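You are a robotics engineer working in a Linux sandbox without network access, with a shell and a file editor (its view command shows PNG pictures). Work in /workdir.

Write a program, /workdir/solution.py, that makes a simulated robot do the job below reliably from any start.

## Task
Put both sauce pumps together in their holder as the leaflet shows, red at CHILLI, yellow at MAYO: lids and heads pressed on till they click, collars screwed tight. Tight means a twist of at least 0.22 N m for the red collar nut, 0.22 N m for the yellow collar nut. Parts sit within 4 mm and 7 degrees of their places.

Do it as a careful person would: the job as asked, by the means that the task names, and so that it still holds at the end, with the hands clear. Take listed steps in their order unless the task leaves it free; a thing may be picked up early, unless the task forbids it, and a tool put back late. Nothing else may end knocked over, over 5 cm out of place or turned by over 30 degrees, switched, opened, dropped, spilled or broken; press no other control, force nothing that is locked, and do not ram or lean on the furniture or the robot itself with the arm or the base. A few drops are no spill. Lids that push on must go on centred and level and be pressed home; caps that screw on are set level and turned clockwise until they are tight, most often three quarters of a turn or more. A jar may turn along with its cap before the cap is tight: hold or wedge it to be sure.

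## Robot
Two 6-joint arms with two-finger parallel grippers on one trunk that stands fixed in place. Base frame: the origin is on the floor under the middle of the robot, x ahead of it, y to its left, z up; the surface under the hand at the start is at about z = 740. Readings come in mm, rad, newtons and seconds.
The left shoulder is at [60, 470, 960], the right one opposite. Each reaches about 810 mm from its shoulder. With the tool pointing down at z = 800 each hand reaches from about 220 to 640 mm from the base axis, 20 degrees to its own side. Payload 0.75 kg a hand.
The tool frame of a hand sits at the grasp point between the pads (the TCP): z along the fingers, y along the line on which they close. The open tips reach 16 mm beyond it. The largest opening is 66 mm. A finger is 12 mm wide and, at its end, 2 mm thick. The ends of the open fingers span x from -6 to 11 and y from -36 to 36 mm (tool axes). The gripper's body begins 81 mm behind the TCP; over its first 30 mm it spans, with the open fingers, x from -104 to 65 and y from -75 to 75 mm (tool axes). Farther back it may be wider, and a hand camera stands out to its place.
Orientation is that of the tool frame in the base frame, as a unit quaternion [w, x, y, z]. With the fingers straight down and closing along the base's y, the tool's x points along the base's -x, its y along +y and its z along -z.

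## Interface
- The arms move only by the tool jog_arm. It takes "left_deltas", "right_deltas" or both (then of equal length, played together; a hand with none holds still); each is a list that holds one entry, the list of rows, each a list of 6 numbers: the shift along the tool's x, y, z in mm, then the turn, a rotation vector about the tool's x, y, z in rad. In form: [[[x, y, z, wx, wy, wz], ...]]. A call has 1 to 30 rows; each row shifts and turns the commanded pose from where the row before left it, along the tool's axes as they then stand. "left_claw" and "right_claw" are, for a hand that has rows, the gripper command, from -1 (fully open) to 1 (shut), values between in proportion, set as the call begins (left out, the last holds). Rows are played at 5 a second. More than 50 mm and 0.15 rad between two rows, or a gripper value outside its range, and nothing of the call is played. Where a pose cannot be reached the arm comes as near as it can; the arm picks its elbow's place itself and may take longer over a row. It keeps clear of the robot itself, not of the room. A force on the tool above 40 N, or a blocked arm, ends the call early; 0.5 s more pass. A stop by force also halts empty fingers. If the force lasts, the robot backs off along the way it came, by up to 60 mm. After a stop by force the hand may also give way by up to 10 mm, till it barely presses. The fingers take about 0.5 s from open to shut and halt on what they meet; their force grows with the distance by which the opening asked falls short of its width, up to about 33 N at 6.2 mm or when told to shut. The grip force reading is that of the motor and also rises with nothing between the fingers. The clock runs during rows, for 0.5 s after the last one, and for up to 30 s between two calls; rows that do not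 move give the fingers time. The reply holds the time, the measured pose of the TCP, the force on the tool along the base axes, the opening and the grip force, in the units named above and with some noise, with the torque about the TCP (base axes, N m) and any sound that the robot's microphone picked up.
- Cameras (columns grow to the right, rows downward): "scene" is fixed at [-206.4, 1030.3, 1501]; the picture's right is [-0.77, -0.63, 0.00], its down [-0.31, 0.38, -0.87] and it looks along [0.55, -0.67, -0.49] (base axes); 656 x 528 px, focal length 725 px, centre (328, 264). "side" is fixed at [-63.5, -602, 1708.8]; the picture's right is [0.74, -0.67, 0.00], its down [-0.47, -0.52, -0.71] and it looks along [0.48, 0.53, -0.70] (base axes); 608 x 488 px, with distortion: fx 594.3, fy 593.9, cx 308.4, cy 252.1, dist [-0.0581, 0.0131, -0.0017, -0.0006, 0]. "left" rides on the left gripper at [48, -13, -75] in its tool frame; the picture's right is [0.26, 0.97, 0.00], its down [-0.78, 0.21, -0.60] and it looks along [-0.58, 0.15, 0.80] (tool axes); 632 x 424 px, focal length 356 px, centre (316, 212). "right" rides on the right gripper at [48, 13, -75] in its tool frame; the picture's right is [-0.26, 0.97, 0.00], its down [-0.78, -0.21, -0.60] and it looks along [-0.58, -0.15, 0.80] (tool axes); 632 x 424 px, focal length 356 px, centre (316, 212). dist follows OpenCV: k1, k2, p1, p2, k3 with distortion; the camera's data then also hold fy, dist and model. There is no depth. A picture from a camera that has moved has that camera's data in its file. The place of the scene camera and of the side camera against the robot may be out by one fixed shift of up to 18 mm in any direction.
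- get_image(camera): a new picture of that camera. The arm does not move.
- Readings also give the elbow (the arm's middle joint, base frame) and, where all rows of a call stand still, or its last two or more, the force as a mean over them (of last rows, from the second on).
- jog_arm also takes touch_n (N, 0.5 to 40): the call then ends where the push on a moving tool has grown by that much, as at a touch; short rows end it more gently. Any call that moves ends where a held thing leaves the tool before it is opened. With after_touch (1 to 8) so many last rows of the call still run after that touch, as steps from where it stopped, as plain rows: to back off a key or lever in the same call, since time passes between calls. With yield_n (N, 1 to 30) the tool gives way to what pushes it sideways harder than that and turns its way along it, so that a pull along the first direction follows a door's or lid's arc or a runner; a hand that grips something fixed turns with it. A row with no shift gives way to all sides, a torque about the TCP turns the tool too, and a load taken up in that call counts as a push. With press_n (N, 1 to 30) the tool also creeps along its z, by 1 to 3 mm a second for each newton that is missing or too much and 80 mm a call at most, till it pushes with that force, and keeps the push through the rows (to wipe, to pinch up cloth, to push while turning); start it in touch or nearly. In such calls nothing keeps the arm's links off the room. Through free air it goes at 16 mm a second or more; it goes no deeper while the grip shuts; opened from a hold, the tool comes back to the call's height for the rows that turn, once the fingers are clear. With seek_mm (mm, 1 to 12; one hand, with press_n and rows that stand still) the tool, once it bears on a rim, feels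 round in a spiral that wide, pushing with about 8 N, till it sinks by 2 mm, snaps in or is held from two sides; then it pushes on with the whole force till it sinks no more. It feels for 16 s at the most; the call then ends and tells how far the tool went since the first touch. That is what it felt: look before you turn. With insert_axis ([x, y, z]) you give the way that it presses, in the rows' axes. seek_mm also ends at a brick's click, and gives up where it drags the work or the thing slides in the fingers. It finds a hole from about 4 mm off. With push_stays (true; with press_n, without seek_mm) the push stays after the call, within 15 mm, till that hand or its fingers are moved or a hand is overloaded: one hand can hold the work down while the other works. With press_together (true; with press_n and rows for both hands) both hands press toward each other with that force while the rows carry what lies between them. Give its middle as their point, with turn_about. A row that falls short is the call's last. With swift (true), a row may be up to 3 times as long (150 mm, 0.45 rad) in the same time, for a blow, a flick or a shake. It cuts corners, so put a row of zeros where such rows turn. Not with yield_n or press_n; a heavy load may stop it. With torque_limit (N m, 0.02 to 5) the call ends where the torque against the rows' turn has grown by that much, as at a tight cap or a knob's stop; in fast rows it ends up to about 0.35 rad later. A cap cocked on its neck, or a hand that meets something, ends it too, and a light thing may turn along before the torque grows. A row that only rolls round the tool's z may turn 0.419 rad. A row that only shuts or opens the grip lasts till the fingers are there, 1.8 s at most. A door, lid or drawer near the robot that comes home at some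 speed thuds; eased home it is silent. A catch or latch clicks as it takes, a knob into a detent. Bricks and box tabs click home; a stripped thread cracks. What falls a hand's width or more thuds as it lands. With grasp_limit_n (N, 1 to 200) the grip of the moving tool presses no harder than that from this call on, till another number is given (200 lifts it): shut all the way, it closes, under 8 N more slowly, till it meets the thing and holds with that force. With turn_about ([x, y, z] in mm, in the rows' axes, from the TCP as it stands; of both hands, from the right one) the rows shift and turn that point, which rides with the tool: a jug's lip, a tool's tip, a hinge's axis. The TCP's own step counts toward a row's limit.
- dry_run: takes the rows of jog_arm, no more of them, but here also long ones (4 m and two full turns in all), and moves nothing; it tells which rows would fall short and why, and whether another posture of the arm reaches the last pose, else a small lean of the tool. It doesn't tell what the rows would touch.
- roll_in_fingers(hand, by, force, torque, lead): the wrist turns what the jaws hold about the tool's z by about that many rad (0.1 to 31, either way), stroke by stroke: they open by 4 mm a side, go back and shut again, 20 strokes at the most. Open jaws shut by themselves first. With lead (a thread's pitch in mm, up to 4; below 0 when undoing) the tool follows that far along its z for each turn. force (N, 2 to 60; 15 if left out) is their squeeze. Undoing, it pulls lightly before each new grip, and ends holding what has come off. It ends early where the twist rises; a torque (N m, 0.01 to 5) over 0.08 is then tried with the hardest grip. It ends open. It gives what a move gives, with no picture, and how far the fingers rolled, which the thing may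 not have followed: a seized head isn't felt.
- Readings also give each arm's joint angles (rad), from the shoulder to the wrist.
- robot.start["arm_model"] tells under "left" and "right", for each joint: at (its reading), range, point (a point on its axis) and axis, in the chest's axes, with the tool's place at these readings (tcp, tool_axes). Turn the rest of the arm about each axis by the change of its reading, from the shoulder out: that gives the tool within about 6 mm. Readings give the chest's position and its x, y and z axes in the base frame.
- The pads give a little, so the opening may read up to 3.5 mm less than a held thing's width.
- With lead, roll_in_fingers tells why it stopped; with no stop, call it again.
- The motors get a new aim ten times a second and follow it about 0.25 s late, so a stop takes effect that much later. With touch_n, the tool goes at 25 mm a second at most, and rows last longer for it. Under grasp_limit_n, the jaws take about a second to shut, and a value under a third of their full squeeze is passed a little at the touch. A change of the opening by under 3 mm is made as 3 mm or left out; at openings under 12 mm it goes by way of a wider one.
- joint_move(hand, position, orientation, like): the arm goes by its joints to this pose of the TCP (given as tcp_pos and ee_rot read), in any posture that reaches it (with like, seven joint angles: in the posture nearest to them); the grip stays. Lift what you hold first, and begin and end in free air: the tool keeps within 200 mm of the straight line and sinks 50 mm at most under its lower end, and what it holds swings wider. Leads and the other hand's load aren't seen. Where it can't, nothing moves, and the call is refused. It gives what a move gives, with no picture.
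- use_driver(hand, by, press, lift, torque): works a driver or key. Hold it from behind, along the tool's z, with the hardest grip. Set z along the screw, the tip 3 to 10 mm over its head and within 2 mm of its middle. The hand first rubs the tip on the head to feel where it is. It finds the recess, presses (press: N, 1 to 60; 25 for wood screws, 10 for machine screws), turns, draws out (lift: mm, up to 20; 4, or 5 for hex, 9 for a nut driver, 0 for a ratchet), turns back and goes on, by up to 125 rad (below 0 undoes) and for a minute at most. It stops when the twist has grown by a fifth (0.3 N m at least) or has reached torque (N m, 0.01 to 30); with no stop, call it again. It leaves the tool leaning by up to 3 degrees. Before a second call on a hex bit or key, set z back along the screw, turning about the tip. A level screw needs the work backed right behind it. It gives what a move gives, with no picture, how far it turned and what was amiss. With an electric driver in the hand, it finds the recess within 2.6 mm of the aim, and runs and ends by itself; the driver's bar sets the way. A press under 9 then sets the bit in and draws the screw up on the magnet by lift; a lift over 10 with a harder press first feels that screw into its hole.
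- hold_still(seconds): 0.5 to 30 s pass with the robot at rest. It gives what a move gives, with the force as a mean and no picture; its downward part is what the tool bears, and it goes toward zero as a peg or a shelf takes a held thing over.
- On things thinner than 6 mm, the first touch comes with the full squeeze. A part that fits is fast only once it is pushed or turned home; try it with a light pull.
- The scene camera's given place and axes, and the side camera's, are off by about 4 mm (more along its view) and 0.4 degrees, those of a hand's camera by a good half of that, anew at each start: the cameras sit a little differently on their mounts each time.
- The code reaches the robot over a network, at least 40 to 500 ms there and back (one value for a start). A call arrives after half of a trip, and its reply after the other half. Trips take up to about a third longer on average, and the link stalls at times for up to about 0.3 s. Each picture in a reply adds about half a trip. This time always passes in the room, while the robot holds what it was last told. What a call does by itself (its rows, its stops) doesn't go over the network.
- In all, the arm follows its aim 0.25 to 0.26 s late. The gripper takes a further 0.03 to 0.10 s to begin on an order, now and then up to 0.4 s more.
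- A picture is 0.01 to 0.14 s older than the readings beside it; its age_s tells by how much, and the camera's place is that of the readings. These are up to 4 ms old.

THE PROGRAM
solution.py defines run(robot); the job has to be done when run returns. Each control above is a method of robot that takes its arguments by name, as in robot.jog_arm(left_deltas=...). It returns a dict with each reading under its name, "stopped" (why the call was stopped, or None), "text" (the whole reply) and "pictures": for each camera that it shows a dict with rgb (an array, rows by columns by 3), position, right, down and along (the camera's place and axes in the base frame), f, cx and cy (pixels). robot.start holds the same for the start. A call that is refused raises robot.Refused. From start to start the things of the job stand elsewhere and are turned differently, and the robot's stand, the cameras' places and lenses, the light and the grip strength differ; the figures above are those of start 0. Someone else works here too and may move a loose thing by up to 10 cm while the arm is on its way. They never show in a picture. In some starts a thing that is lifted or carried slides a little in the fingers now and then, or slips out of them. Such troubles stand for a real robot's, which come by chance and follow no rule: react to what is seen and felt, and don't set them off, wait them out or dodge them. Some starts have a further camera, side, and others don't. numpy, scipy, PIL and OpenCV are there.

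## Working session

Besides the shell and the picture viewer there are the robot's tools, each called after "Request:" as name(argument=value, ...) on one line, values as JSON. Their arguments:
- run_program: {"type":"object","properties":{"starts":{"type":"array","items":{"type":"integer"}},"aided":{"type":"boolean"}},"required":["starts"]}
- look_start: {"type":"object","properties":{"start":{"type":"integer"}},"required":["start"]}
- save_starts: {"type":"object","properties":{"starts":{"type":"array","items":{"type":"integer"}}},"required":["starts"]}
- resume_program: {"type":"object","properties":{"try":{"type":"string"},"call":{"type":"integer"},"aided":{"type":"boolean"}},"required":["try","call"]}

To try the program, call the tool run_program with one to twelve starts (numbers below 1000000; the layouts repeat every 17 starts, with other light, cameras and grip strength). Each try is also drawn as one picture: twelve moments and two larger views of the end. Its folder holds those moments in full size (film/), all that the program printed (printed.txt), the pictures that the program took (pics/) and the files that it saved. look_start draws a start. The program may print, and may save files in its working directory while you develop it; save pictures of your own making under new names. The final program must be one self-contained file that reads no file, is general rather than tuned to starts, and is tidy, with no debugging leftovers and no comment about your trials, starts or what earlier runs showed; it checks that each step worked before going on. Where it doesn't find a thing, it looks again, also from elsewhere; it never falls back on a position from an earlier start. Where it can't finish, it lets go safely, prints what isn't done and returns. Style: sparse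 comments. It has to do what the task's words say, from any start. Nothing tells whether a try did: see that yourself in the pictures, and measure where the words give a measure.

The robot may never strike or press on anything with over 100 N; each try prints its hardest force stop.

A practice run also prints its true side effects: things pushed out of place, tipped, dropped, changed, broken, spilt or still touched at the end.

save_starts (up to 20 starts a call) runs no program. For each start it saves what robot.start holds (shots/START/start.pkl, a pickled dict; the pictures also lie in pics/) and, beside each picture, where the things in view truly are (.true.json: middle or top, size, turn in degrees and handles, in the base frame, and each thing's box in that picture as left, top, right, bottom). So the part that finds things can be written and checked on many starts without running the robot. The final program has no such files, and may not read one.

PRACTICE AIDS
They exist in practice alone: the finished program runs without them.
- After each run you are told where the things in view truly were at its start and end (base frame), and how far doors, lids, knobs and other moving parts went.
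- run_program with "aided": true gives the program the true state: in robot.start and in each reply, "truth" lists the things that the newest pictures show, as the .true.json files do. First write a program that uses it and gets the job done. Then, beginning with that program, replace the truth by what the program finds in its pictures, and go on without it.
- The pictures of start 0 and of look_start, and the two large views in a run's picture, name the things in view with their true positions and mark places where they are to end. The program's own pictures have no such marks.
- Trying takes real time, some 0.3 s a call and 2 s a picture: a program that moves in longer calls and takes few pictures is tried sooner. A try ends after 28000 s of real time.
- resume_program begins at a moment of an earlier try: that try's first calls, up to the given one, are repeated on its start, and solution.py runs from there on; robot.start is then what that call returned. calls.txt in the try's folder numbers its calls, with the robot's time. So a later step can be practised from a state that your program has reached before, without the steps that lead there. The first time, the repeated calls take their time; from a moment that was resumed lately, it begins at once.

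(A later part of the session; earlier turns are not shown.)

Request:
run_program(starts=[239,240,241,243,244,246,249,250,251,252,254,255], aided=true)

```text
start 239: the program ran to its end; ended at 3671 s after 1962 calls; force stops 0; side effects: none; picture: runs/052_start239/film.png
truly, at the start (base frame, mm): twin pump holder middle [502.0, -10.0, 767.0], turned 89.0 degrees; red banded jar middle [661.0, 421.0, 803.0], turned -90.0 degrees; pump barrel middle [567.0, 460.0, 765.0], turned 117.0 degrees; valve ball middle [385.0, 311.0, 747.0], turned -54.0 degrees; return spring middle [566.0, 295.0, 772.0], turned -90.0 degrees; red plunger middle [540.0, -334.0, 786.0], turned 64.0 degrees; yellow banded jar middle [661.0, -269.0, 803.0], turned -90.0 degrees; pump barrel middle [566.0, -255.0, 812.0], turned -90.0 degrees; valve ball middle [404.0, -298.0, 747.0], turned 128.0 degrees; return spring middle [538.0, -385.0, 772.0], turned -145.0 degrees; yellow plunger middle [511.0, 372.0, 786.0], turned -62.0 degrees; red jar lid middle [678.0, -384.0, 763.0], turned -109.0 degrees; red collar nut middle [466.0, 433.0, 759.0], turned -90.0 degrees; red spout head middle [378.0, 234.0, 753.0], turned -84.0 degrees; yellow jar lid middle [652.0, 314.0, 762.0], turned 100.0 degrees; yellow collar nut middle [492.0, -252.0, 759.0], turned 65.0 degrees
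truly, at the end (base frame, mm): twin pump holder middle [502.0, -10.0, 767.0], turned 89.0 degrees; red banded jar middle [503.0, -66.0, 803.0], turned -171.0 degrees; pump barrel middle [505.0, 46.0, 823.0], turned -129.0 degrees; valve ball middle [505.0, 46.0, 829.0], turned -174.0 degrees; return spring middle [506.0, 46.0, 848.0], turned -145.0 degrees; red plunger middle [503.0, -65.0, 910.0], turned 173.0 degrees; yellow banded jar middle [504.0, 47.0, 803.0], turned -64.0 degrees; pump barrel middle [503.0, -65.0, 823.0], turned 162.0 degrees; return spring middle [503.0, -65.0, 848.0], turned -127.0 degrees; yellow plunger middle [506.0, 46.0, 910.0], turned -136.0 degrees; red jar lid middle [503.0, -66.0, 865.0], turned -121.0 degrees; red collar nut middle [503.0, -66.0, 890.0], turned 123.0 degrees; red spout head middle [378.0, 234.0, 753.0], turned -84.0 degrees; yellow jar lid middle [504.0, 47.0, 865.0], turned 80.0 degrees; yellow collar nut middle [488.0, -250.0, 759.0], turned 65.0 degrees; yellow spout head middle [460.0, -369.0, 761.0], turned 100.0 degrees
DROP red jar at 101; trying again
the left hand has no room there; trying again
the left hand has no room there; trying again
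DROP red lid at 286; trying again
DROP barrel at 466; trying again
no grip brings the barrel to its place; trying again
no grip brings the barrel to its place; trying again
no grip brings the barrel to its place; trying again
DROP barrel at 758; trying again
DROP ball at 879; trying again
DROP red plunger at 1170; trying again
no grip brings the red plunger to its place; trying again
DROP yellow plunger at 1566; trying again
DROP red nut at 1688; trying again
CRASH SystemError('enough')

start 240: the program ran to its end; ended at 2606 s after 1777 calls; force stops 0; side effects: none; picture: runs/052_start240/film.png
truly, at the start (base frame, mm): twin pump holder middle [481.0, 97.0, 767.0], turned -30.0 degrees; red banded jar middle [711.0, 421.0, 803.0], turned -90.0 degrees; pump barrel middle [642.0, 514.0, 761.0], turned 45.0 degrees; valve ball middle [418.0, 303.0, 747.0], turned -149.0 degrees; return spring middle [566.0, 286.0, 772.0], turned -13.0 degrees; red plunger middle [585.0, -427.0, 786.0], turned 107.0 degrees; yellow banded jar middle [738.0, -288.0, 803.0], turned -93.0 degrees; pump barrel middle [644.0, -269.0, 812.0], turned -93.0 degrees; valve ball middle [479.0, -312.0, 747.0], turned -23.0 degrees; return spring middle [637.0, -435.0, 772.0], turned -48.0 degrees; yellow plunger middle [586.0, 352.0, 786.0], turned -145.0 degrees; red jar lid middle [732.0, -400.0, 762.0], turned -93.0 degrees; red collar nut middle [539.0, 436.0, 759.0], turned -166.0 degrees; red spout head middle [509.0, 297.0, 761.0], turned 176.0 degrees; yellow jar lid middle [711.0, 309.0, 762.0], turned -90.0 degrees; yellow collar nut middle [409.0, -263.0, 751.0], turned -36.0 degrees
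truly, at the end (base frame, mm): twin pump holder middle [481.0, 97.0, 767.0], turned -30.0 degrees; red banded jar middle [431.0, 126.0, 803.0], turned -81.0 degrees; pump barrel middle [431.0, 126.0, 823.0], turned -146.0 degrees; return spring middle [430.0, 125.0, 848.0], turned -13.0 degrees; red plunger middle [431.0, 125.0, 910.0], turned 114.0 degrees; yellow banded jar middle [532.0, 66.0, 803.0], turned -65.0 degrees; pump barrel middle [532.0, 65.0, 823.0], turned 9.0 degrees; return spring middle [533.0, 65.0, 848.0], turned 170.0 degrees; yellow plunger middle [532.0, 65.0, 910.0], turned 150.0 degrees; red jar lid middle [431.0, 126.0, 865.0], turned -55.0 degrees; red collar nut middle [431.0, 126.0, 890.0], turned -163.0 degrees; red spout head middle [421.0, 109.0, 950.0], turned -31.0 degrees; yellow jar lid middle [532.0, 66.0, 865.0], turned -112.0 degrees; yellow collar nut middle [532.0, 66.0, 890.0], turned 38.0 degrees; yellow spout head middle [515.0, 55.0, 949.0], turned -59.0 degrees; teal t-shirt middle [411.0, -719.0, 784.0], its own corners (two of the hem, then the upper outer ends) [[423.0, -788.0, 741.0], [419.0, -578.0, 749.0], [472.0, -665.0, 741.0], [462.0, -704.0, 741.0]], the middle of its top edge [484.0, -649.0, 741.0], 14% lying open
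DROP red jar at 104; trying again
the red lid is no longer where it was; trying again
DROP barrel at 476; trying again
the barrel is no longer where it was; trying again
DROP barrel at 590; trying again
DROP spring at 855; trying again
DROP spring at 875; trying again
the right hand has no room there; trying again
the right hand has no room there; trying again
DROP red plunger at 1018; trying again
DROP yellow plunger at 1142; trying again
DROP red head at 1376; trying again
the red head does not sit in its place; trying again
DROP yellow head at 1594; trying again
The red pump is assembled.
The yellow pump is assembled.

start 241: the program ran to its end; ended at 2510 s after 1460 calls; force stops 0; side effects: none; picture: runs/052_start241/film.png
truly, at the start (base frame, mm): twin pump holder middle [489.0, -72.0, 767.0], turned 18.0 degrees; red banded jar middle [711.0, 421.0, 803.0], turned -90.0 degrees; pump barrel middle [593.0, 461.0, 772.0], turned -168.0 degrees; valve ball middle [533.0, 213.0, 747.0], turned -150.0 degrees; return spring middle [637.0, 281.0, 772.0], turned -173.0 degrees; red plunger middle [616.0, -325.0, 786.0], turned -90.0 degrees; yellow banded jar middle [711.0, -269.0, 803.0], turned -90.0 degrees; pump barrel middle [616.0, -255.0, 812.0], turned -90.0 degrees; valve ball middle [464.0, -316.0, 764.0], turned 62.0 degrees; return spring middle [605.0, -473.0, 750.0], turned 177.0 degrees; yellow plunger middle [579.0, 327.0, 786.0], turned 168.0 degrees; red jar lid middle [711.0, -381.0, 762.0], turned -90.0 degrees; red collar nut middle [516.0, 433.0, 759.0], turned -90.0 degrees; red spout head middle [433.0, 228.0, 753.0], turned 57.0 degrees; yellow jar lid middle [711.0, 309.0, 762.0], turned -90.0 degrees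; yellow collar nut middle [550.0, -284.0, 759.0], turned -12.0 degrees
truly, at the end (base frame, mm): twin pump holder middle [489.0, -72.0, 767.0], turned 18.0 degrees; red banded jar middle [435.0, -90.0, 803.0], turned -130.0 degrees; pump barrel middle [546.0, -54.0, 823.0], turned 75.0 degrees; return spring middle [547.0, -54.0, 848.0], turned -96.0 degrees; red plunger middle [435.0, -90.0, 910.0], turned -69.0 degrees; yellow banded jar middle [545.0, -54.0, 803.0], turned -89.0 degrees; pump barrel middle [434.0, -90.0, 823.0], turned -87.0 degrees; valve ball middle [434.0, -90.0, 829.0], turned 86.0 degrees; return spring middle [434.0, -91.0, 848.0], turned 5.0 degrees; yellow plunger middle [546.0, -54.0, 910.0], turned -139.0 degrees; red jar lid middle [435.0, -90.0, 865.0], turned -89.0 degrees; red collar nut middle [435.0, -90.0, 890.0], turned -90.0 degrees; red spout head middle [441.0, -109.0, 950.0], turned 17.0 degrees; yellow jar lid middle [545.0, -54.0, 865.0], turned -98.0 degrees; yellow collar nut middle [545.0, -54.0, 890.0], turned -24.0 degrees; yellow spout head middle [563.0, -64.0, 950.0], turned 57.0 degrees
DROP ball at 555; trying again
DROP spring at 580; trying again
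DROP spring at 731; trying again
DROP yellow plunger at 925; trying again
DROP red nut at 1080; trying again
DROP yellow nut at 1213; trying again
The red pump is assembled.
The yellow pump is assembled.

start 243: the program ran to its end; ended at 3114 s after 1985 calls; force stops 0; side effects: none; picture: runs/052_start243/film.png
truly, at the start (base frame, mm): twin pump holder middle [495.0, -77.0, 767.0], turned -83.0 degrees; red banded jar middle [661.0, 321.0, 803.0], turned -90.0 degrees; pump barrel middle [559.0, 362.0, 763.0], turned 86.0 degrees; valve ball middle [434.0, 110.0, 747.0], turned -81.0 degrees; return spring middle [545.0, 216.0, 772.0], turned -138.0 degrees; red plunger middle [566.0, -425.0, 786.0], turned -90.0 degrees; yellow banded jar middle [661.0, -369.0, 803.0], turned -90.0 degrees; pump barrel middle [535.0, -335.0, 767.0], turned 148.0 degrees; valve ball middle [396.0, -404.0, 747.0], turned -71.0 degrees; return spring middle [566.0, -495.0, 772.0], turned -90.0 degrees; yellow plunger middle [515.0, 280.0, 786.0], turned 89.0 degrees; red jar lid middle [661.0, -481.0, 762.0], turned -90.0 degrees; red collar nut middle [466.0, 333.0, 759.0], turned -90.0 degrees; red spout head middle [349.0, 328.0, 753.0], turned -96.0 degrees; yellow jar lid middle [661.0, 209.0, 762.0], turned -90.0 degrees; yellow collar nut middle [498.0, -495.0, 759.0], turned 100.0 degrees
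truly, at the end (base frame, mm): twin pump holder middle [495.0, -77.0, 767.0], turned -83.0 degrees; red banded jar middle [488.0, -21.0, 803.0], turned -152.0 degrees; pump barrel middle [489.0, -21.0, 823.0], turned 161.0 degrees; valve ball middle [489.0, -21.0, 829.0], turned 141.0 degrees; return spring middle [489.0, -22.0, 848.0], turned 154.0 degrees; red plunger middle [489.0, -20.0, 910.0], turned -127.0 degrees; yellow banded jar middle [502.0, -135.0, 803.0], turned -84.0 degrees; pump barrel middle [502.0, -134.0, 823.0], turned 109.0 degrees; return spring middle [501.0, -134.0, 848.0], turned -138.0 degrees; yellow plunger middle [502.0, -134.0, 910.0], turned 107.0 degrees; red jar lid middle [488.0, -21.0, 865.0], turned -20.0 degrees; red collar nut middle [488.0, -21.0, 890.0], turned 71.0 degrees; red spout head middle [469.0, -23.0, 949.0], turned -84.0 degrees; yellow jar lid middle [502.0, -135.0, 865.0], turned 144.0 degrees; yellow collar nut middle [502.0, -135.0, 890.0], turned 98.0 degrees; yellow spout head middle [348.0, -529.0, 753.0], turned 4.0 degrees
DROP yellow lid at 323; trying again
DROP barrel at 484; trying again
the barrel is no longer where it was; trying again
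DROP barrel at 664; trying again
DROP spring at 980; trying again
DROP yellow plunger at 1108; trying again
the red nut is no longer where it was; trying again
DROP red nut at 1275; trying again
the red nut does not sit in its place; trying again
no grip brings the red nut to its place; trying again
DROP red head at 1773; trying again
CRASH SystemError('enough')

start 244: the program ran to its end; ended at 2052 s after 1416 calls; force stops 0; side effects: none; picture: runs/052_start244/film.png
truly, at the start (base frame, mm): twin pump holder middle [468.0, -62.0, 767.0], turned 179.0 degrees; red banded jar middle [661.0, 421.0, 803.0], turned -90.0 degrees; pump barrel middle [561.0, 463.0, 765.0], turned 74.0 degrees; valve ball middle [508.0, 352.0, 755.0], turned 95.0 degrees; return spring middle [544.0, 308.0, 772.0], turned 12.0 degrees; red plunger middle [566.0, -325.0, 786.0], turned -90.0 degrees; yellow banded jar middle [661.0, -269.0, 803.0], turned -90.0 degrees; pump barrel middle [566.0, -255.0, 812.0], turned -90.0 degrees; valve ball middle [394.0, -354.0, 747.0], turned 38.0 degrees; return spring middle [575.0, -366.0, 772.0], turned -54.0 degrees; yellow plunger middle [585.0, 278.0, 786.0], turned 46.0 degrees; red jar lid middle [661.0, -381.0, 762.0], turned -90.0 degrees; red collar nut middle [466.0, 433.0, 759.0], turned -90.0 degrees; red spout head middle [351.0, 245.0, 753.0], turned 62.0 degrees; yellow jar lid middle [661.0, 309.0, 762.0], turned -90.0 degrees; yellow collar nut middle [482.0, -266.0, 759.0], turned -160.0 degrees
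truly, at the end (base frame, mm): twin pump holder middle [468.0, -62.0, 767.0], turned 179.0 degrees; red banded jar middle [527.0, -63.0, 803.0], turned -113.0 degrees; pump barrel middle [412.0, -62.0, 823.0], turned 55.0 degrees; valve ball middle [412.0, -62.0, 829.0], turned -24.0 degrees; return spring middle [413.0, -63.0, 848.0], turned -73.0 degrees; red plunger middle [528.0, -62.0, 910.0], turned -29.0 degrees; yellow banded jar middle [411.0, -62.0, 803.0], turned -87.0 degrees; pump barrel middle [527.0, -62.0, 823.0], turned -103.0 degrees; valve ball middle [527.0, -62.0, 829.0], turned 51.0 degrees; return spring middle [527.0, -62.0, 848.0], turned 146.0 degrees; yellow plunger middle [412.0, -62.0, 910.0], turned 55.0 degrees; red jar lid middle [527.0, -63.0, 865.0], turned -51.0 degrees; red collar nut middle [527.0, -63.0, 890.0], turned -94.0 degrees; red spout head middle [528.0, -43.0, 950.0], turned 180.0 degrees; yellow jar lid middle [411.0, -62.0, 865.0], turned -99.0 degrees; yellow collar nut middle [411.0, -62.0, 890.0], turned -36.0 degrees
DROP spring at 649; trying again
DROP yellow nut at 1068; trying again
The red pump is assembled.
The yellow pump is assembled.

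start 246: the program ran to its end; ended at 3337 s after 1858 calls; force stops 0; side effects: none; picture: runs/052_start246/film.png
truly, at the start (base frame, mm): twin pump holder middle [465.0, 78.0, 767.0], turned 116.0 degrees; red banded jar middle [711.0, 421.0, 803.0], turned -90.0 degrees; pump barrel middle [596.0, 457.0, 768.0], turned 154.0 degrees; valve ball middle [445.0, 244.0, 747.0], turned 92.0 degrees; return spring middle [616.0, 295.0, 772.0], turned -90.0 degrees; red plunger middle [616.0, -325.0, 786.0], turned -90.0 degrees; yellow banded jar middle [711.0, -269.0, 803.0], turned -90.0 degrees; pump barrel middle [561.0, -197.0, 762.0], turned 102.0 degrees; valve ball middle [552.0, -238.0, 755.0], turned 140.0 degrees; return spring middle [616.0, -395.0, 772.0], turned -90.0 degrees; yellow plunger middle [635.0, 337.0, 786.0], turned -103.0 degrees; red jar lid middle [711.0, -381.0, 762.0], turned -90.0 degrees; red collar nut middle [491.0, 442.0, 759.0], turned 87.0 degrees; red spout head middle [556.0, 346.0, 761.0], turned 154.0 degrees; yellow jar lid middle [711.0, 309.0, 762.0], turned -90.0 degrees; yellow collar nut middle [360.0, -251.0, 751.0], turned 23.0 degrees
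truly, at the end (base frame, mm): twin pump holder middle [465.0, 78.0, 767.0], turned 116.0 degrees; red banded jar middle [492.0, 28.0, 803.0], turned -118.0 degrees; pump barrel middle [439.0, 130.0, 823.0], turned 127.0 degrees; return spring middle [439.0, 130.0, 848.0], turned -112.0 degrees; red plunger middle [492.0, 28.0, 910.0], turned -81.0 degrees; yellow banded jar middle [439.0, 129.0, 803.0], turned -92.0 degrees; pump barrel middle [493.0, 28.0, 823.0], turned -104.0 degrees; valve ball middle [493.0, 28.0, 829.0], turned 118.0 degrees; return spring middle [493.0, 28.0, 848.0], turned -59.0 degrees; yellow plunger middle [439.0, 130.0, 910.0], turned -110.0 degrees; red jar lid middle [492.0, 28.0, 865.0], turned -71.0 degrees; red collar nut middle [492.0, 28.0, 890.0], turned 23.0 degrees; red spout head middle [399.0, 33.0, 753.0], turned -145.0 degrees; yellow jar lid middle [439.0, 129.0, 865.0], turned -51.0 degrees; yellow collar nut middle [439.0, 129.0, 890.0], turned 34.0 degrees; yellow spout head middle [497.0, -399.0, 761.0], turned 21.0 degrees
the barrel slipped out of the fingers; trying again
DROP barrel at 524; trying again
DROP ball at 734; trying again
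DROP ball at 834; trying again
DROP spring at 913; trying again
the spring sticks on its way down; trying again
the spring does not go past the barrel; trying again
DROP red plunger at 1369; trying again
DROP yellow nut at 1581; trying again
DROP red head at 1676; trying again
no grip brings the red head to its place; trying again
no grip brings the red head to its place; trying again
no grip brings the red head to its place; trying again
no grip brings the red head to its place; trying again
no grip brings the red head to its place; trying again
CRASH SystemError('too many troubles')

start 249: the program ran to its end; ended at 2566 s after 1901 calls; force stops 0; side effects: none; picture: runs/052_start249/film.png
truly, at the start (base frame, mm): twin pump holder middle [456.0, 29.0, 767.0], turned -115.0 degrees; red banded jar middle [661.0, 371.0, 803.0], turned -90.0 degrees; pump barrel middle [566.0, 385.0, 812.0], turned -90.0 degrees; valve ball middle [382.0, 221.0, 747.0], turned 105.0 degrees; return spring middle [519.0, 219.0, 772.0], turned 135.0 degrees; red plunger middle [579.0, -406.0, 786.0], turned -90.0 degrees; yellow banded jar middle [661.0, -319.0, 803.0], turned -90.0 degrees; pump barrel middle [566.0, -305.0, 812.0], turned -90.0 degrees; valve ball middle [389.0, -397.0, 747.0], turned 15.0 degrees; return spring middle [535.0, -469.0, 772.0], turned -89.0 degrees; yellow plunger middle [527.0, 327.0, 786.0], turned 42.0 degrees; red jar lid middle [670.0, -425.0, 762.0], turned -88.0 degrees; red collar nut middle [466.0, 383.0, 759.0], turned -90.0 degrees; red spout head middle [340.0, 282.0, 753.0], turned -94.0 degrees; yellow jar lid middle [661.0, 259.0, 762.0], turned -90.0 degrees; yellow collar nut middle [497.0, -314.0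, 759.0], turned 163.0 degrees
truly, at the end (base frame, mm): twin pump holder middle [456.0, 29.0, 767.0], turned -115.0 degrees; red banded jar middle [481.0, 80.0, 803.0], turned -89.0 degrees; pump barrel middle [481.0, 78.0, 823.0], turned -93.0 degrees; valve ball middle [481.0, 78.0, 829.0], turned 44.0 degrees; return spring middle [482.0, 78.0, 848.0], turned 97.0 degrees; red plunger middle [482.0, 79.0, 910.0], turned -32.0 degrees; yellow banded jar middle [430.0, -24.0, 803.0], turned -81.0 degrees; pump barrel middle [430.0, -25.0, 823.0], turned -80.0 degrees; valve ball middle [430.0, -25.0, 829.0], turned -28.0 degrees; return spring middle [431.0, -25.0, 848.0], turned 3.0 degrees; yellow plunger middle [431.0, -25.0, 910.0], turned 46.0 degrees; red jar lid middle [481.0, 80.0, 865.0], turned -64.0 degrees; red collar nut middle [481.0, 80.0, 890.0], turned -43.0 degrees; red spout head middle [340.0, 282.0, 753.0], turned -94.0 degrees; yellow jar lid middle [430.0, -24.0, 865.0], turned 160.0 degrees; yellow collar nut middle [207.0, -213.0, 766.0], turned -8.0 degrees
DROP yellow lid at 296; trying again
DROP yellow nut at 1256; trying again
no grip brings the yellow nut to its place; trying again
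no grip brings the yellow nut to its place; trying again
no grip brings the yellow nut to its place; trying again
no nut for the yellow pump is to be seen; trying again
no grip brings the yellow nut to its place; trying again
CRASH SystemError('too many troubles')

start 250: the program ran to its end; ended at 2784 s after 1926 calls; force stops 0; side effects: none; picture: runs/052_start250/film.png
truly, at the start (base frame, mm): twin pump holder middle [508.0, 21.0, 767.0], turned -85.0 degrees; red banded jar middle [661.0, 421.0, 803.0], turned -90.0 degrees; pump barrel middle [566.0, 435.0, 812.0], turned -90.0 degrees; valve ball middle [430.0, 422.0, 755.0], turned 97.0 degrees; return spring middle [587.0, 382.0, 772.0], turned 75.0 degrees; red plunger middle [540.0, -314.0, 786.0], turned -19.0 degrees; yellow banded jar middle [661.0, -269.0, 803.0], turned -90.0 degrees; pump barrel middle [566.0, -255.0, 812.0], turned -90.0 degrees; valve ball middle [487.0, -260.0, 755.0], turned 43.0 degrees; return spring middle [566.0, -395.0, 772.0], turned -90.0 degrees; yellow plunger middle [522.0, 382.0, 786.0], turned -55.0 degrees; red jar lid middle [661.0, -381.0, 762.0], turned -90.0 degrees; red collar nut middle [466.0, 433.0, 759.0], turned -90.0 degrees; red spout head middle [476.0, 294.0, 761.0], turned 163.0 degrees; yellow jar lid middle [661.0, 309.0, 762.0], turned -90.0 degrees; yellow collar nut middle [343.0, -286.0, 751.0], turned 124.0 degrees
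truly, at the end (base frame, mm): twin pump holder middle [508.0, 21.0, 767.0], turned -85.0 degrees; red banded jar middle [505.0, 79.0, 803.0], turned -93.0 degrees; pump barrel middle [506.0, 79.0, 823.0], turned -85.0 degrees; valve ball middle [506.0, 79.0, 829.0], turned 110.0 degrees; return spring middle [507.0, 79.0, 848.0], turned 28.0 degrees; red plunger middle [506.0, 79.0, 910.0], turned -20.0 degrees; yellow banded jar middle [515.0, -37.0, 803.0], turned -68.0 degrees; pump barrel middle [516.0, -38.0, 823.0], turned -147.0 degrees; valve ball middle [516.0, -38.0, 829.0], turned -71.0 degrees; return spring middle [515.0, -38.0, 848.0], turned -54.0 degrees; yellow plunger middle [516.0, -37.0, 910.0], turned -22.0 degrees; red jar lid middle [505.0, 79.0, 865.0], turned -85.0 degrees; red collar nut middle [505.0, 79.0, 890.0], turned -85.0 degrees; red spout head middle [489.0, 89.0, 949.0], turned -122.0 degrees; yellow jar lid middle [515.0, -37.0, 865.0], turned -87.0 degrees; yellow collar nut middle [515.0, -37.0, 890.0], turned 40.0 degrees
DROP red jar at 102; trying again
the red lid slipped out of the fingers; trying again
DROP barrel at 451; trying again
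DROP ball at 695; trying again
DROP spring at 894; trying again
DROP spring at 1045; trying again
DROP red plunger at 1134; trying again
DROP red nut at 1335; trying again
the red head does not go past the plunger; trying again
The red pump is assembled.
The yellow pump is assembled.

start 251: the program ran to its end; ended at 2310 s after 1436 calls; force stops 0; side effects: none; picture: runs/052_start251/film.png
truly, at the start (base frame, mm): twin pump holder middle [514.0, -23.0, 767.0], turned -88.0 degrees; red banded jar middle [656.0, 462.0, 803.0], turned -91.0 degrees; pump barrel middle [594.0, 489.0, 766.0], turned 158.0 degrees; valve ball middle [497.0, 338.0, 755.0], turned 26.0 degrees; return spring middle [537.0, 308.0, 772.0], turned 83.0 degrees; red plunger middle [547.0, -351.0, 786.0], turned -17.0 degrees; yellow banded jar middle [661.0, -269.0, 803.0], turned -90.0 degrees; pump barrel middle [595.0, -252.0, 765.0], turned -35.0 degrees; valve ball middle [400.0, -318.0, 747.0], turned 133.0 degrees; return spring middle [547.0, -424.0, 772.0], turned 8.0 degrees; yellow plunger middle [560.0, 407.0, 786.0], turned -91.0 degrees; red jar lid middle [664.0, -396.0, 763.0], turned -64.0 degrees; red collar nut middle [498.0, 476.0, 759.0], turned -12.0 degrees; red spout head middle [493.0, 214.0, 753.0], turned -39.0 degrees; yellow jar lid middle [654.0, 350.0, 762.0], turned -91.0 degrees; yellow collar nut middle [483.0, -390.0, 759.0], turned 18.0 degrees
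truly, at the end (base frame, mm): twin pump holder middle [514.0, -23.0, 767.0], turned -87.0 degrees; red banded jar middle [513.0, 34.0, 803.0], turned -155.0 degrees; pump barrel middle [513.0, 34.0, 823.0], turned 98.0 degrees; valve ball middle [513.0, 34.0, 829.0], turned -151.0 degrees; return spring middle [514.0, 34.0, 848.0], turned 9.0 degrees; red plunger middle [514.0, 34.0, 910.0], turned -102.0 degrees; yellow banded jar middle [519.0, -81.0, 803.0], turned -99.0 degrees; pump barrel middle [520.0, -82.0, 823.0], turned -6.0 degrees; return spring middle [520.0, -82.0, 848.0], turned 65.0 degrees; yellow plunger middle [520.0, -82.0, 910.0], turned 78.0 degrees; red jar lid middle [513.0, 34.0, 865.0], turned -68.0 degrees; red collar nut middle [513.0, 34.0, 890.0], turned -126.0 degrees; red spout head middle [495.0, 40.0, 949.0], turned -109.0 degrees; yellow jar lid middle [519.0, -81.0, 865.0], turned 172.0 degrees; yellow collar nut middle [519.0, -81.0, 890.0], turned -50.0 degrees; yellow spout head middle [500.0, -83.0, 950.0], turned -87.0 degrees
DROP barrel at 358; trying again
DROP barrel at 445; trying again
DROP ball at 639; trying again
DROP red plunger at 883; trying again
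DROP yellow plunger at 1027; trying again
DROP yellow nut at 1233; trying again
The red pump is assembled.
The yellow pump is assembled.

start 252: the program ran to its end; ended at 1243 s after 774 calls; force stops 0; side effects: sp barrel red is still touched; picture: runs/052_start252/film.png
truly, at the start (base frame, mm): twin pump holder middle [434.0, 42.0, 767.0], turned -5.0 degrees; red banded jar middle [651.0, 383.0, 803.0], turned -88.0 degrees; pump barrel middle [511.0, 293.0, 763.0], turned 87.0 degrees; valve ball middle [478.0, 248.0, 755.0], turned -108.0 degrees; return spring middle [517.0, 246.0, 772.0], turned -176.0 degrees; red plunger middle [566.0, -375.0, 786.0], turned -90.0 degrees; yellow banded jar middle [659.0, -307.0, 803.0], turned 11.0 degrees; pump barrel middle [537.0, -295.0, 764.0], turned -8.0 degrees; valve ball middle [404.0, -374.0, 747.0], turned 145.0 degrees; return spring middle [566.0, -445.0, 772.0], turned -90.0 degrees; yellow plunger middle [541.0, 358.0, 786.0], turned 164.0 degrees; red jar lid middle [661.0, -431.0, 762.0], turned -90.0 degrees; red collar nut middle [455.0, 387.0, 759.0], turned -88.0 degrees; red spout head middle [444.0, 183.0, 753.0], turned -105.0 degrees; yellow jar lid middle [656.0, 271.0, 762.0], turned -88.0 degrees; yellow collar nut middle [464.0, -331.0, 759.0], turned -127.0 degrees
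truly, at the end (base frame, mm): twin pump holder middle [434.0, 42.0, 767.0], turned -5.0 degrees; red banded jar middle [368.0, 46.0, 819.0], turned -87.0 degrees; pump barrel middle [379.0, 46.0, 960.0], turned -115.0 degrees; valve ball middle [478.0, 248.0, 755.0], turned -108.0 degrees; return spring middle [518.0, 246.0, 772.0], turned -177.0 degrees; red plunger middle [566.0, -375.0, 786.0], turned -90.0 degrees; yellow banded jar middle [493.0, 36.0, 803.0], turned 26.0 degrees; pump barrel middle [537.0, -295.0, 764.0], turned -8.0 degrees; valve ball middle [404.0, -374.0, 747.0], turned 145.0 degrees; return spring middle [566.0, -445.0, 772.0], turned -90.0 degrees; yellow plunger middle [541.0, 358.0, 786.0], turned 164.0 degrees; red jar lid middle [320.0, 50.0, 860.0], turned -71.0 degrees; red collar nut middle [455.0, 387.0, 759.0], turned -88.0 degrees; red spout head middle [444.0, 183.0, 753.0], turned -105.0 degrees; yellow jar lid middle [493.0, 36.0, 865.0], turned -92.0 degrees; yellow collar nut middle [464.0, -331.0, 759.0], turned -127.0 degrees
the right hand has no room there; trying again
the right hand has no room there; trying again
DROP barrel at 447; trying again
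the barrel sticks on its way down; trying again
the right arm does not get to its goal; trying again
the holder is no longer where it was; trying again
the holder is no longer where it was; trying again
the holder is no longer where it was; trying again
CRASH SystemError('too many troubles')

start 254: the program ran to its end; ended at 1877 s after 1354 calls; force stops 0; side effects: none; picture: runs/052_start254/film.png
truly, at the start (base frame, mm): twin pump holder middle [517.0, 0.0, 767.0], turned 113.0 degrees; red banded jar middle [708.0, 435.0, 803.0], turned -91.0 degrees; pump barrel middle [613.0, 450.0, 812.0], turned -91.0 degrees; valve ball middle [426.0, 328.0, 747.0], turned 9.0 degrees; return spring middle [614.0, 333.0, 772.0], turned 104.0 degrees; red plunger middle [570.0, -414.0, 786.0], turned 35.0 degrees; yellow banded jar middle [684.0, -264.0, 803.0], turned -79.0 degrees; pump barrel middle [586.0, -291.0, 763.0], turned 4.0 degrees; valve ball middle [478.0, -269.0, 755.0], turned 27.0 degrees; return spring middle [637.0, -358.0, 772.0], turned -47.0 degrees; yellow plunger middle [568.0, 365.0, 786.0], turned -136.0 degrees; red jar lid middle [711.0, -381.0, 762.0], turned -90.0 degrees; red collar nut middle [513.0, 449.0, 759.0], turned -91.0 degrees; red spout head middle [510.0, 296.0, 762.0], turned 2.0 degrees; yellow jar lid middle [707.0, 323.0, 762.0], turned -91.0 degrees; yellow collar nut middle [300.0, -232.0, 751.0], turned -133.0 degrees
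truly, at the end (base frame, mm): twin pump holder middle [517.0, 0.0, 767.0], turned 113.0 degrees; red banded jar middle [540.0, -52.0, 803.0], turned -88.0 degrees; pump barrel middle [495.0, 52.0, 823.0], turned -77.0 degrees; return spring middle [496.0, 52.0, 848.0], turned 78.0 degrees; red plunger middle [540.0, -52.0, 910.0], turned 122.0 degrees; yellow banded jar middle [495.0, 53.0, 803.0], turned -37.0 degrees; pump barrel middle [540.0, -52.0, 823.0], turned -150.0 degrees; valve ball middle [540.0, -52.0, 829.0], turned 59.0 degrees; return spring middle [540.0, -51.0, 848.0], turned 16.0 degrees; yellow plunger middle [496.0, 52.0, 910.0], turned 142.0 degrees; red jar lid middle [540.0, -52.0, 865.0], turned -63.0 degrees; red collar nut middle [540.0, -52.0, 890.0], turned -172.0 degrees; red spout head middle [558.0, -45.0, 951.0], turned 112.0 degrees; yellow jar lid middle [495.0, 53.0, 865.0], turned -107.0 degrees; yellow collar nut middle [495.0, 53.0, 890.0], turned -18.0 degrees; yellow spout head middle [491.0, 72.0, 949.0], turned -167.0 degrees
the barrel slipped out of the fingers; trying again
DROP barrel at 509; trying again
DROP ball at 615; trying again
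DROP spring at 639; trying again
DROP red nut at 877; trying again
DROP yellow nut at 1069; trying again
DROP yellow head at 1194; trying again
The red pump is assembled.
The yellow pump is assembled.

start 255: the program ran to its end; ended at 1627 s after 877 calls; force stops 0; side effects: none; picture: runs/052_start255/film.png
truly, at the start (base frame, mm): twin pump holder middle [480.0, 108.0, 767.0], turned 151.0 degrees; red banded jar middle [717.0, 480.0, 803.0], turned 92.0 degrees; pump barrel middle [616.0, 485.0, 812.0], turned -90.0 degrees; valve ball middle [440.0, 281.0, 747.0], turned 23.0 degrees; return spring middle [609.0, 365.0, 772.0], turned 12.0 degrees; red plunger middle [624.0, -144.0, 778.0], turned 7.0 degrees; yellow banded jar middle [711.0, -219.0, 803.0], turned -90.0 degrees; pump barrel middle [625.0, -251.0, 769.0], turned -33.0 degrees; valve ball middle [488.0, -230.0, 755.0], turned 167.0 degrees; return spring middle [584.0, -372.0, 772.0], turned 57.0 degrees; yellow plunger middle [616.0, 415.0, 786.0], turned -90.0 degrees; red jar lid middle [711.0, -331.0, 762.0], turned -90.0 degrees; red collar nut middle [516.0, 483.0, 759.0], turned -90.0 degrees; red spout head middle [340.0, 312.0, 753.0], turned -114.0 degrees; yellow jar lid middle [711.0, 359.0, 762.0], turned -90.0 degrees; yellow collar nut middle [336.0, -182.0, 751.0], turned -171.0 degrees
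truly, at the end (base frame, mm): twin pump holder middle [480.0, 108.0, 767.0], turned 151.0 degrees; red banded jar middle [531.0, 78.0, 803.0], turned 61.0 degrees; pump barrel middle [616.0, 485.0, 812.0], turned -90.0 degrees; valve ball middle [440.0, 281.0, 747.0], turned 23.0 degrees; return spring middle [609.0, 365.0, 772.0], turned 12.0 degrees; red plunger middle [624.0, -144.0, 778.0], turned 7.0 degrees; yellow banded jar middle [838.0, -258.0, 781.0], turned -78.0 degrees; pump barrel middle [609.0, -233.0, 763.0], turned 95.0 degrees; valve ball middle [488.0, -230.0, 755.0], turned 167.0 degrees; return spring middle [584.0, -372.0, 772.0], turned 57.0 degrees; yellow plunger middle [616.0, 415.0, 786.0], turned -90.0 degrees; red jar lid middle [711.0, -331.0, 762.0], turned -90.0 degrees; red collar nut middle [516.0, 483.0, 759.0], turned -90.0 degrees; red spout head middle [340.0, 312.0, 753.0], turned -114.0 degrees; yellow jar lid middle [711.0, 359.0, 762.0], turned -90.0 degrees; yellow collar nut middle [336.0, -182.0, 751.0], turned -171.0 degrees
DROP yellow jar at 155; trying again
the barrel has been moved; trying again
no jar for the yellow pump is to be seen; trying again
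no jar for the yellow pump is to be seen; trying again
no jar for the yellow pump is to be seen; trying again
no jar for the yellow pump is to be seen; trying again
CRASH SystemError('too many troubles')
```

```bash
cd /workdir; for d in runs/052_*; do echo "== $d $(tail -1 $d/log.txt)"; done
```

```text
== runs/052_start239 1962  END t=3670 cpu=270 mem=300
== runs/052_start240 1777  END t=2606 cpu=202 mem=293
== runs/052_start241 1460  END t=2510 cpu=163 mem=289
== runs/052_start243 1985  END t=3113 cpu=271 mem=291
== runs/052_start244 1416  END t=2052 cpu=146 mem=287
== runs/052_start246 1858  END t=3336 cpu=236 mem=302
== runs/052_start249 1901  END t=2566 cpu=312 mem=391
== runs/052_start250 1926  END t=2784 cpu=220 mem=306
== runs/052_start251 1436  END t=2309 cpu=160 mem=301
== runs/052_start252  774  END t=1242 cpu=116 mem=296
== runs/052_start254 1354  END t=1877 cpu=139 mem=286
== runs/052_start255  877  END t=1626 cpu=433 mem=431
```

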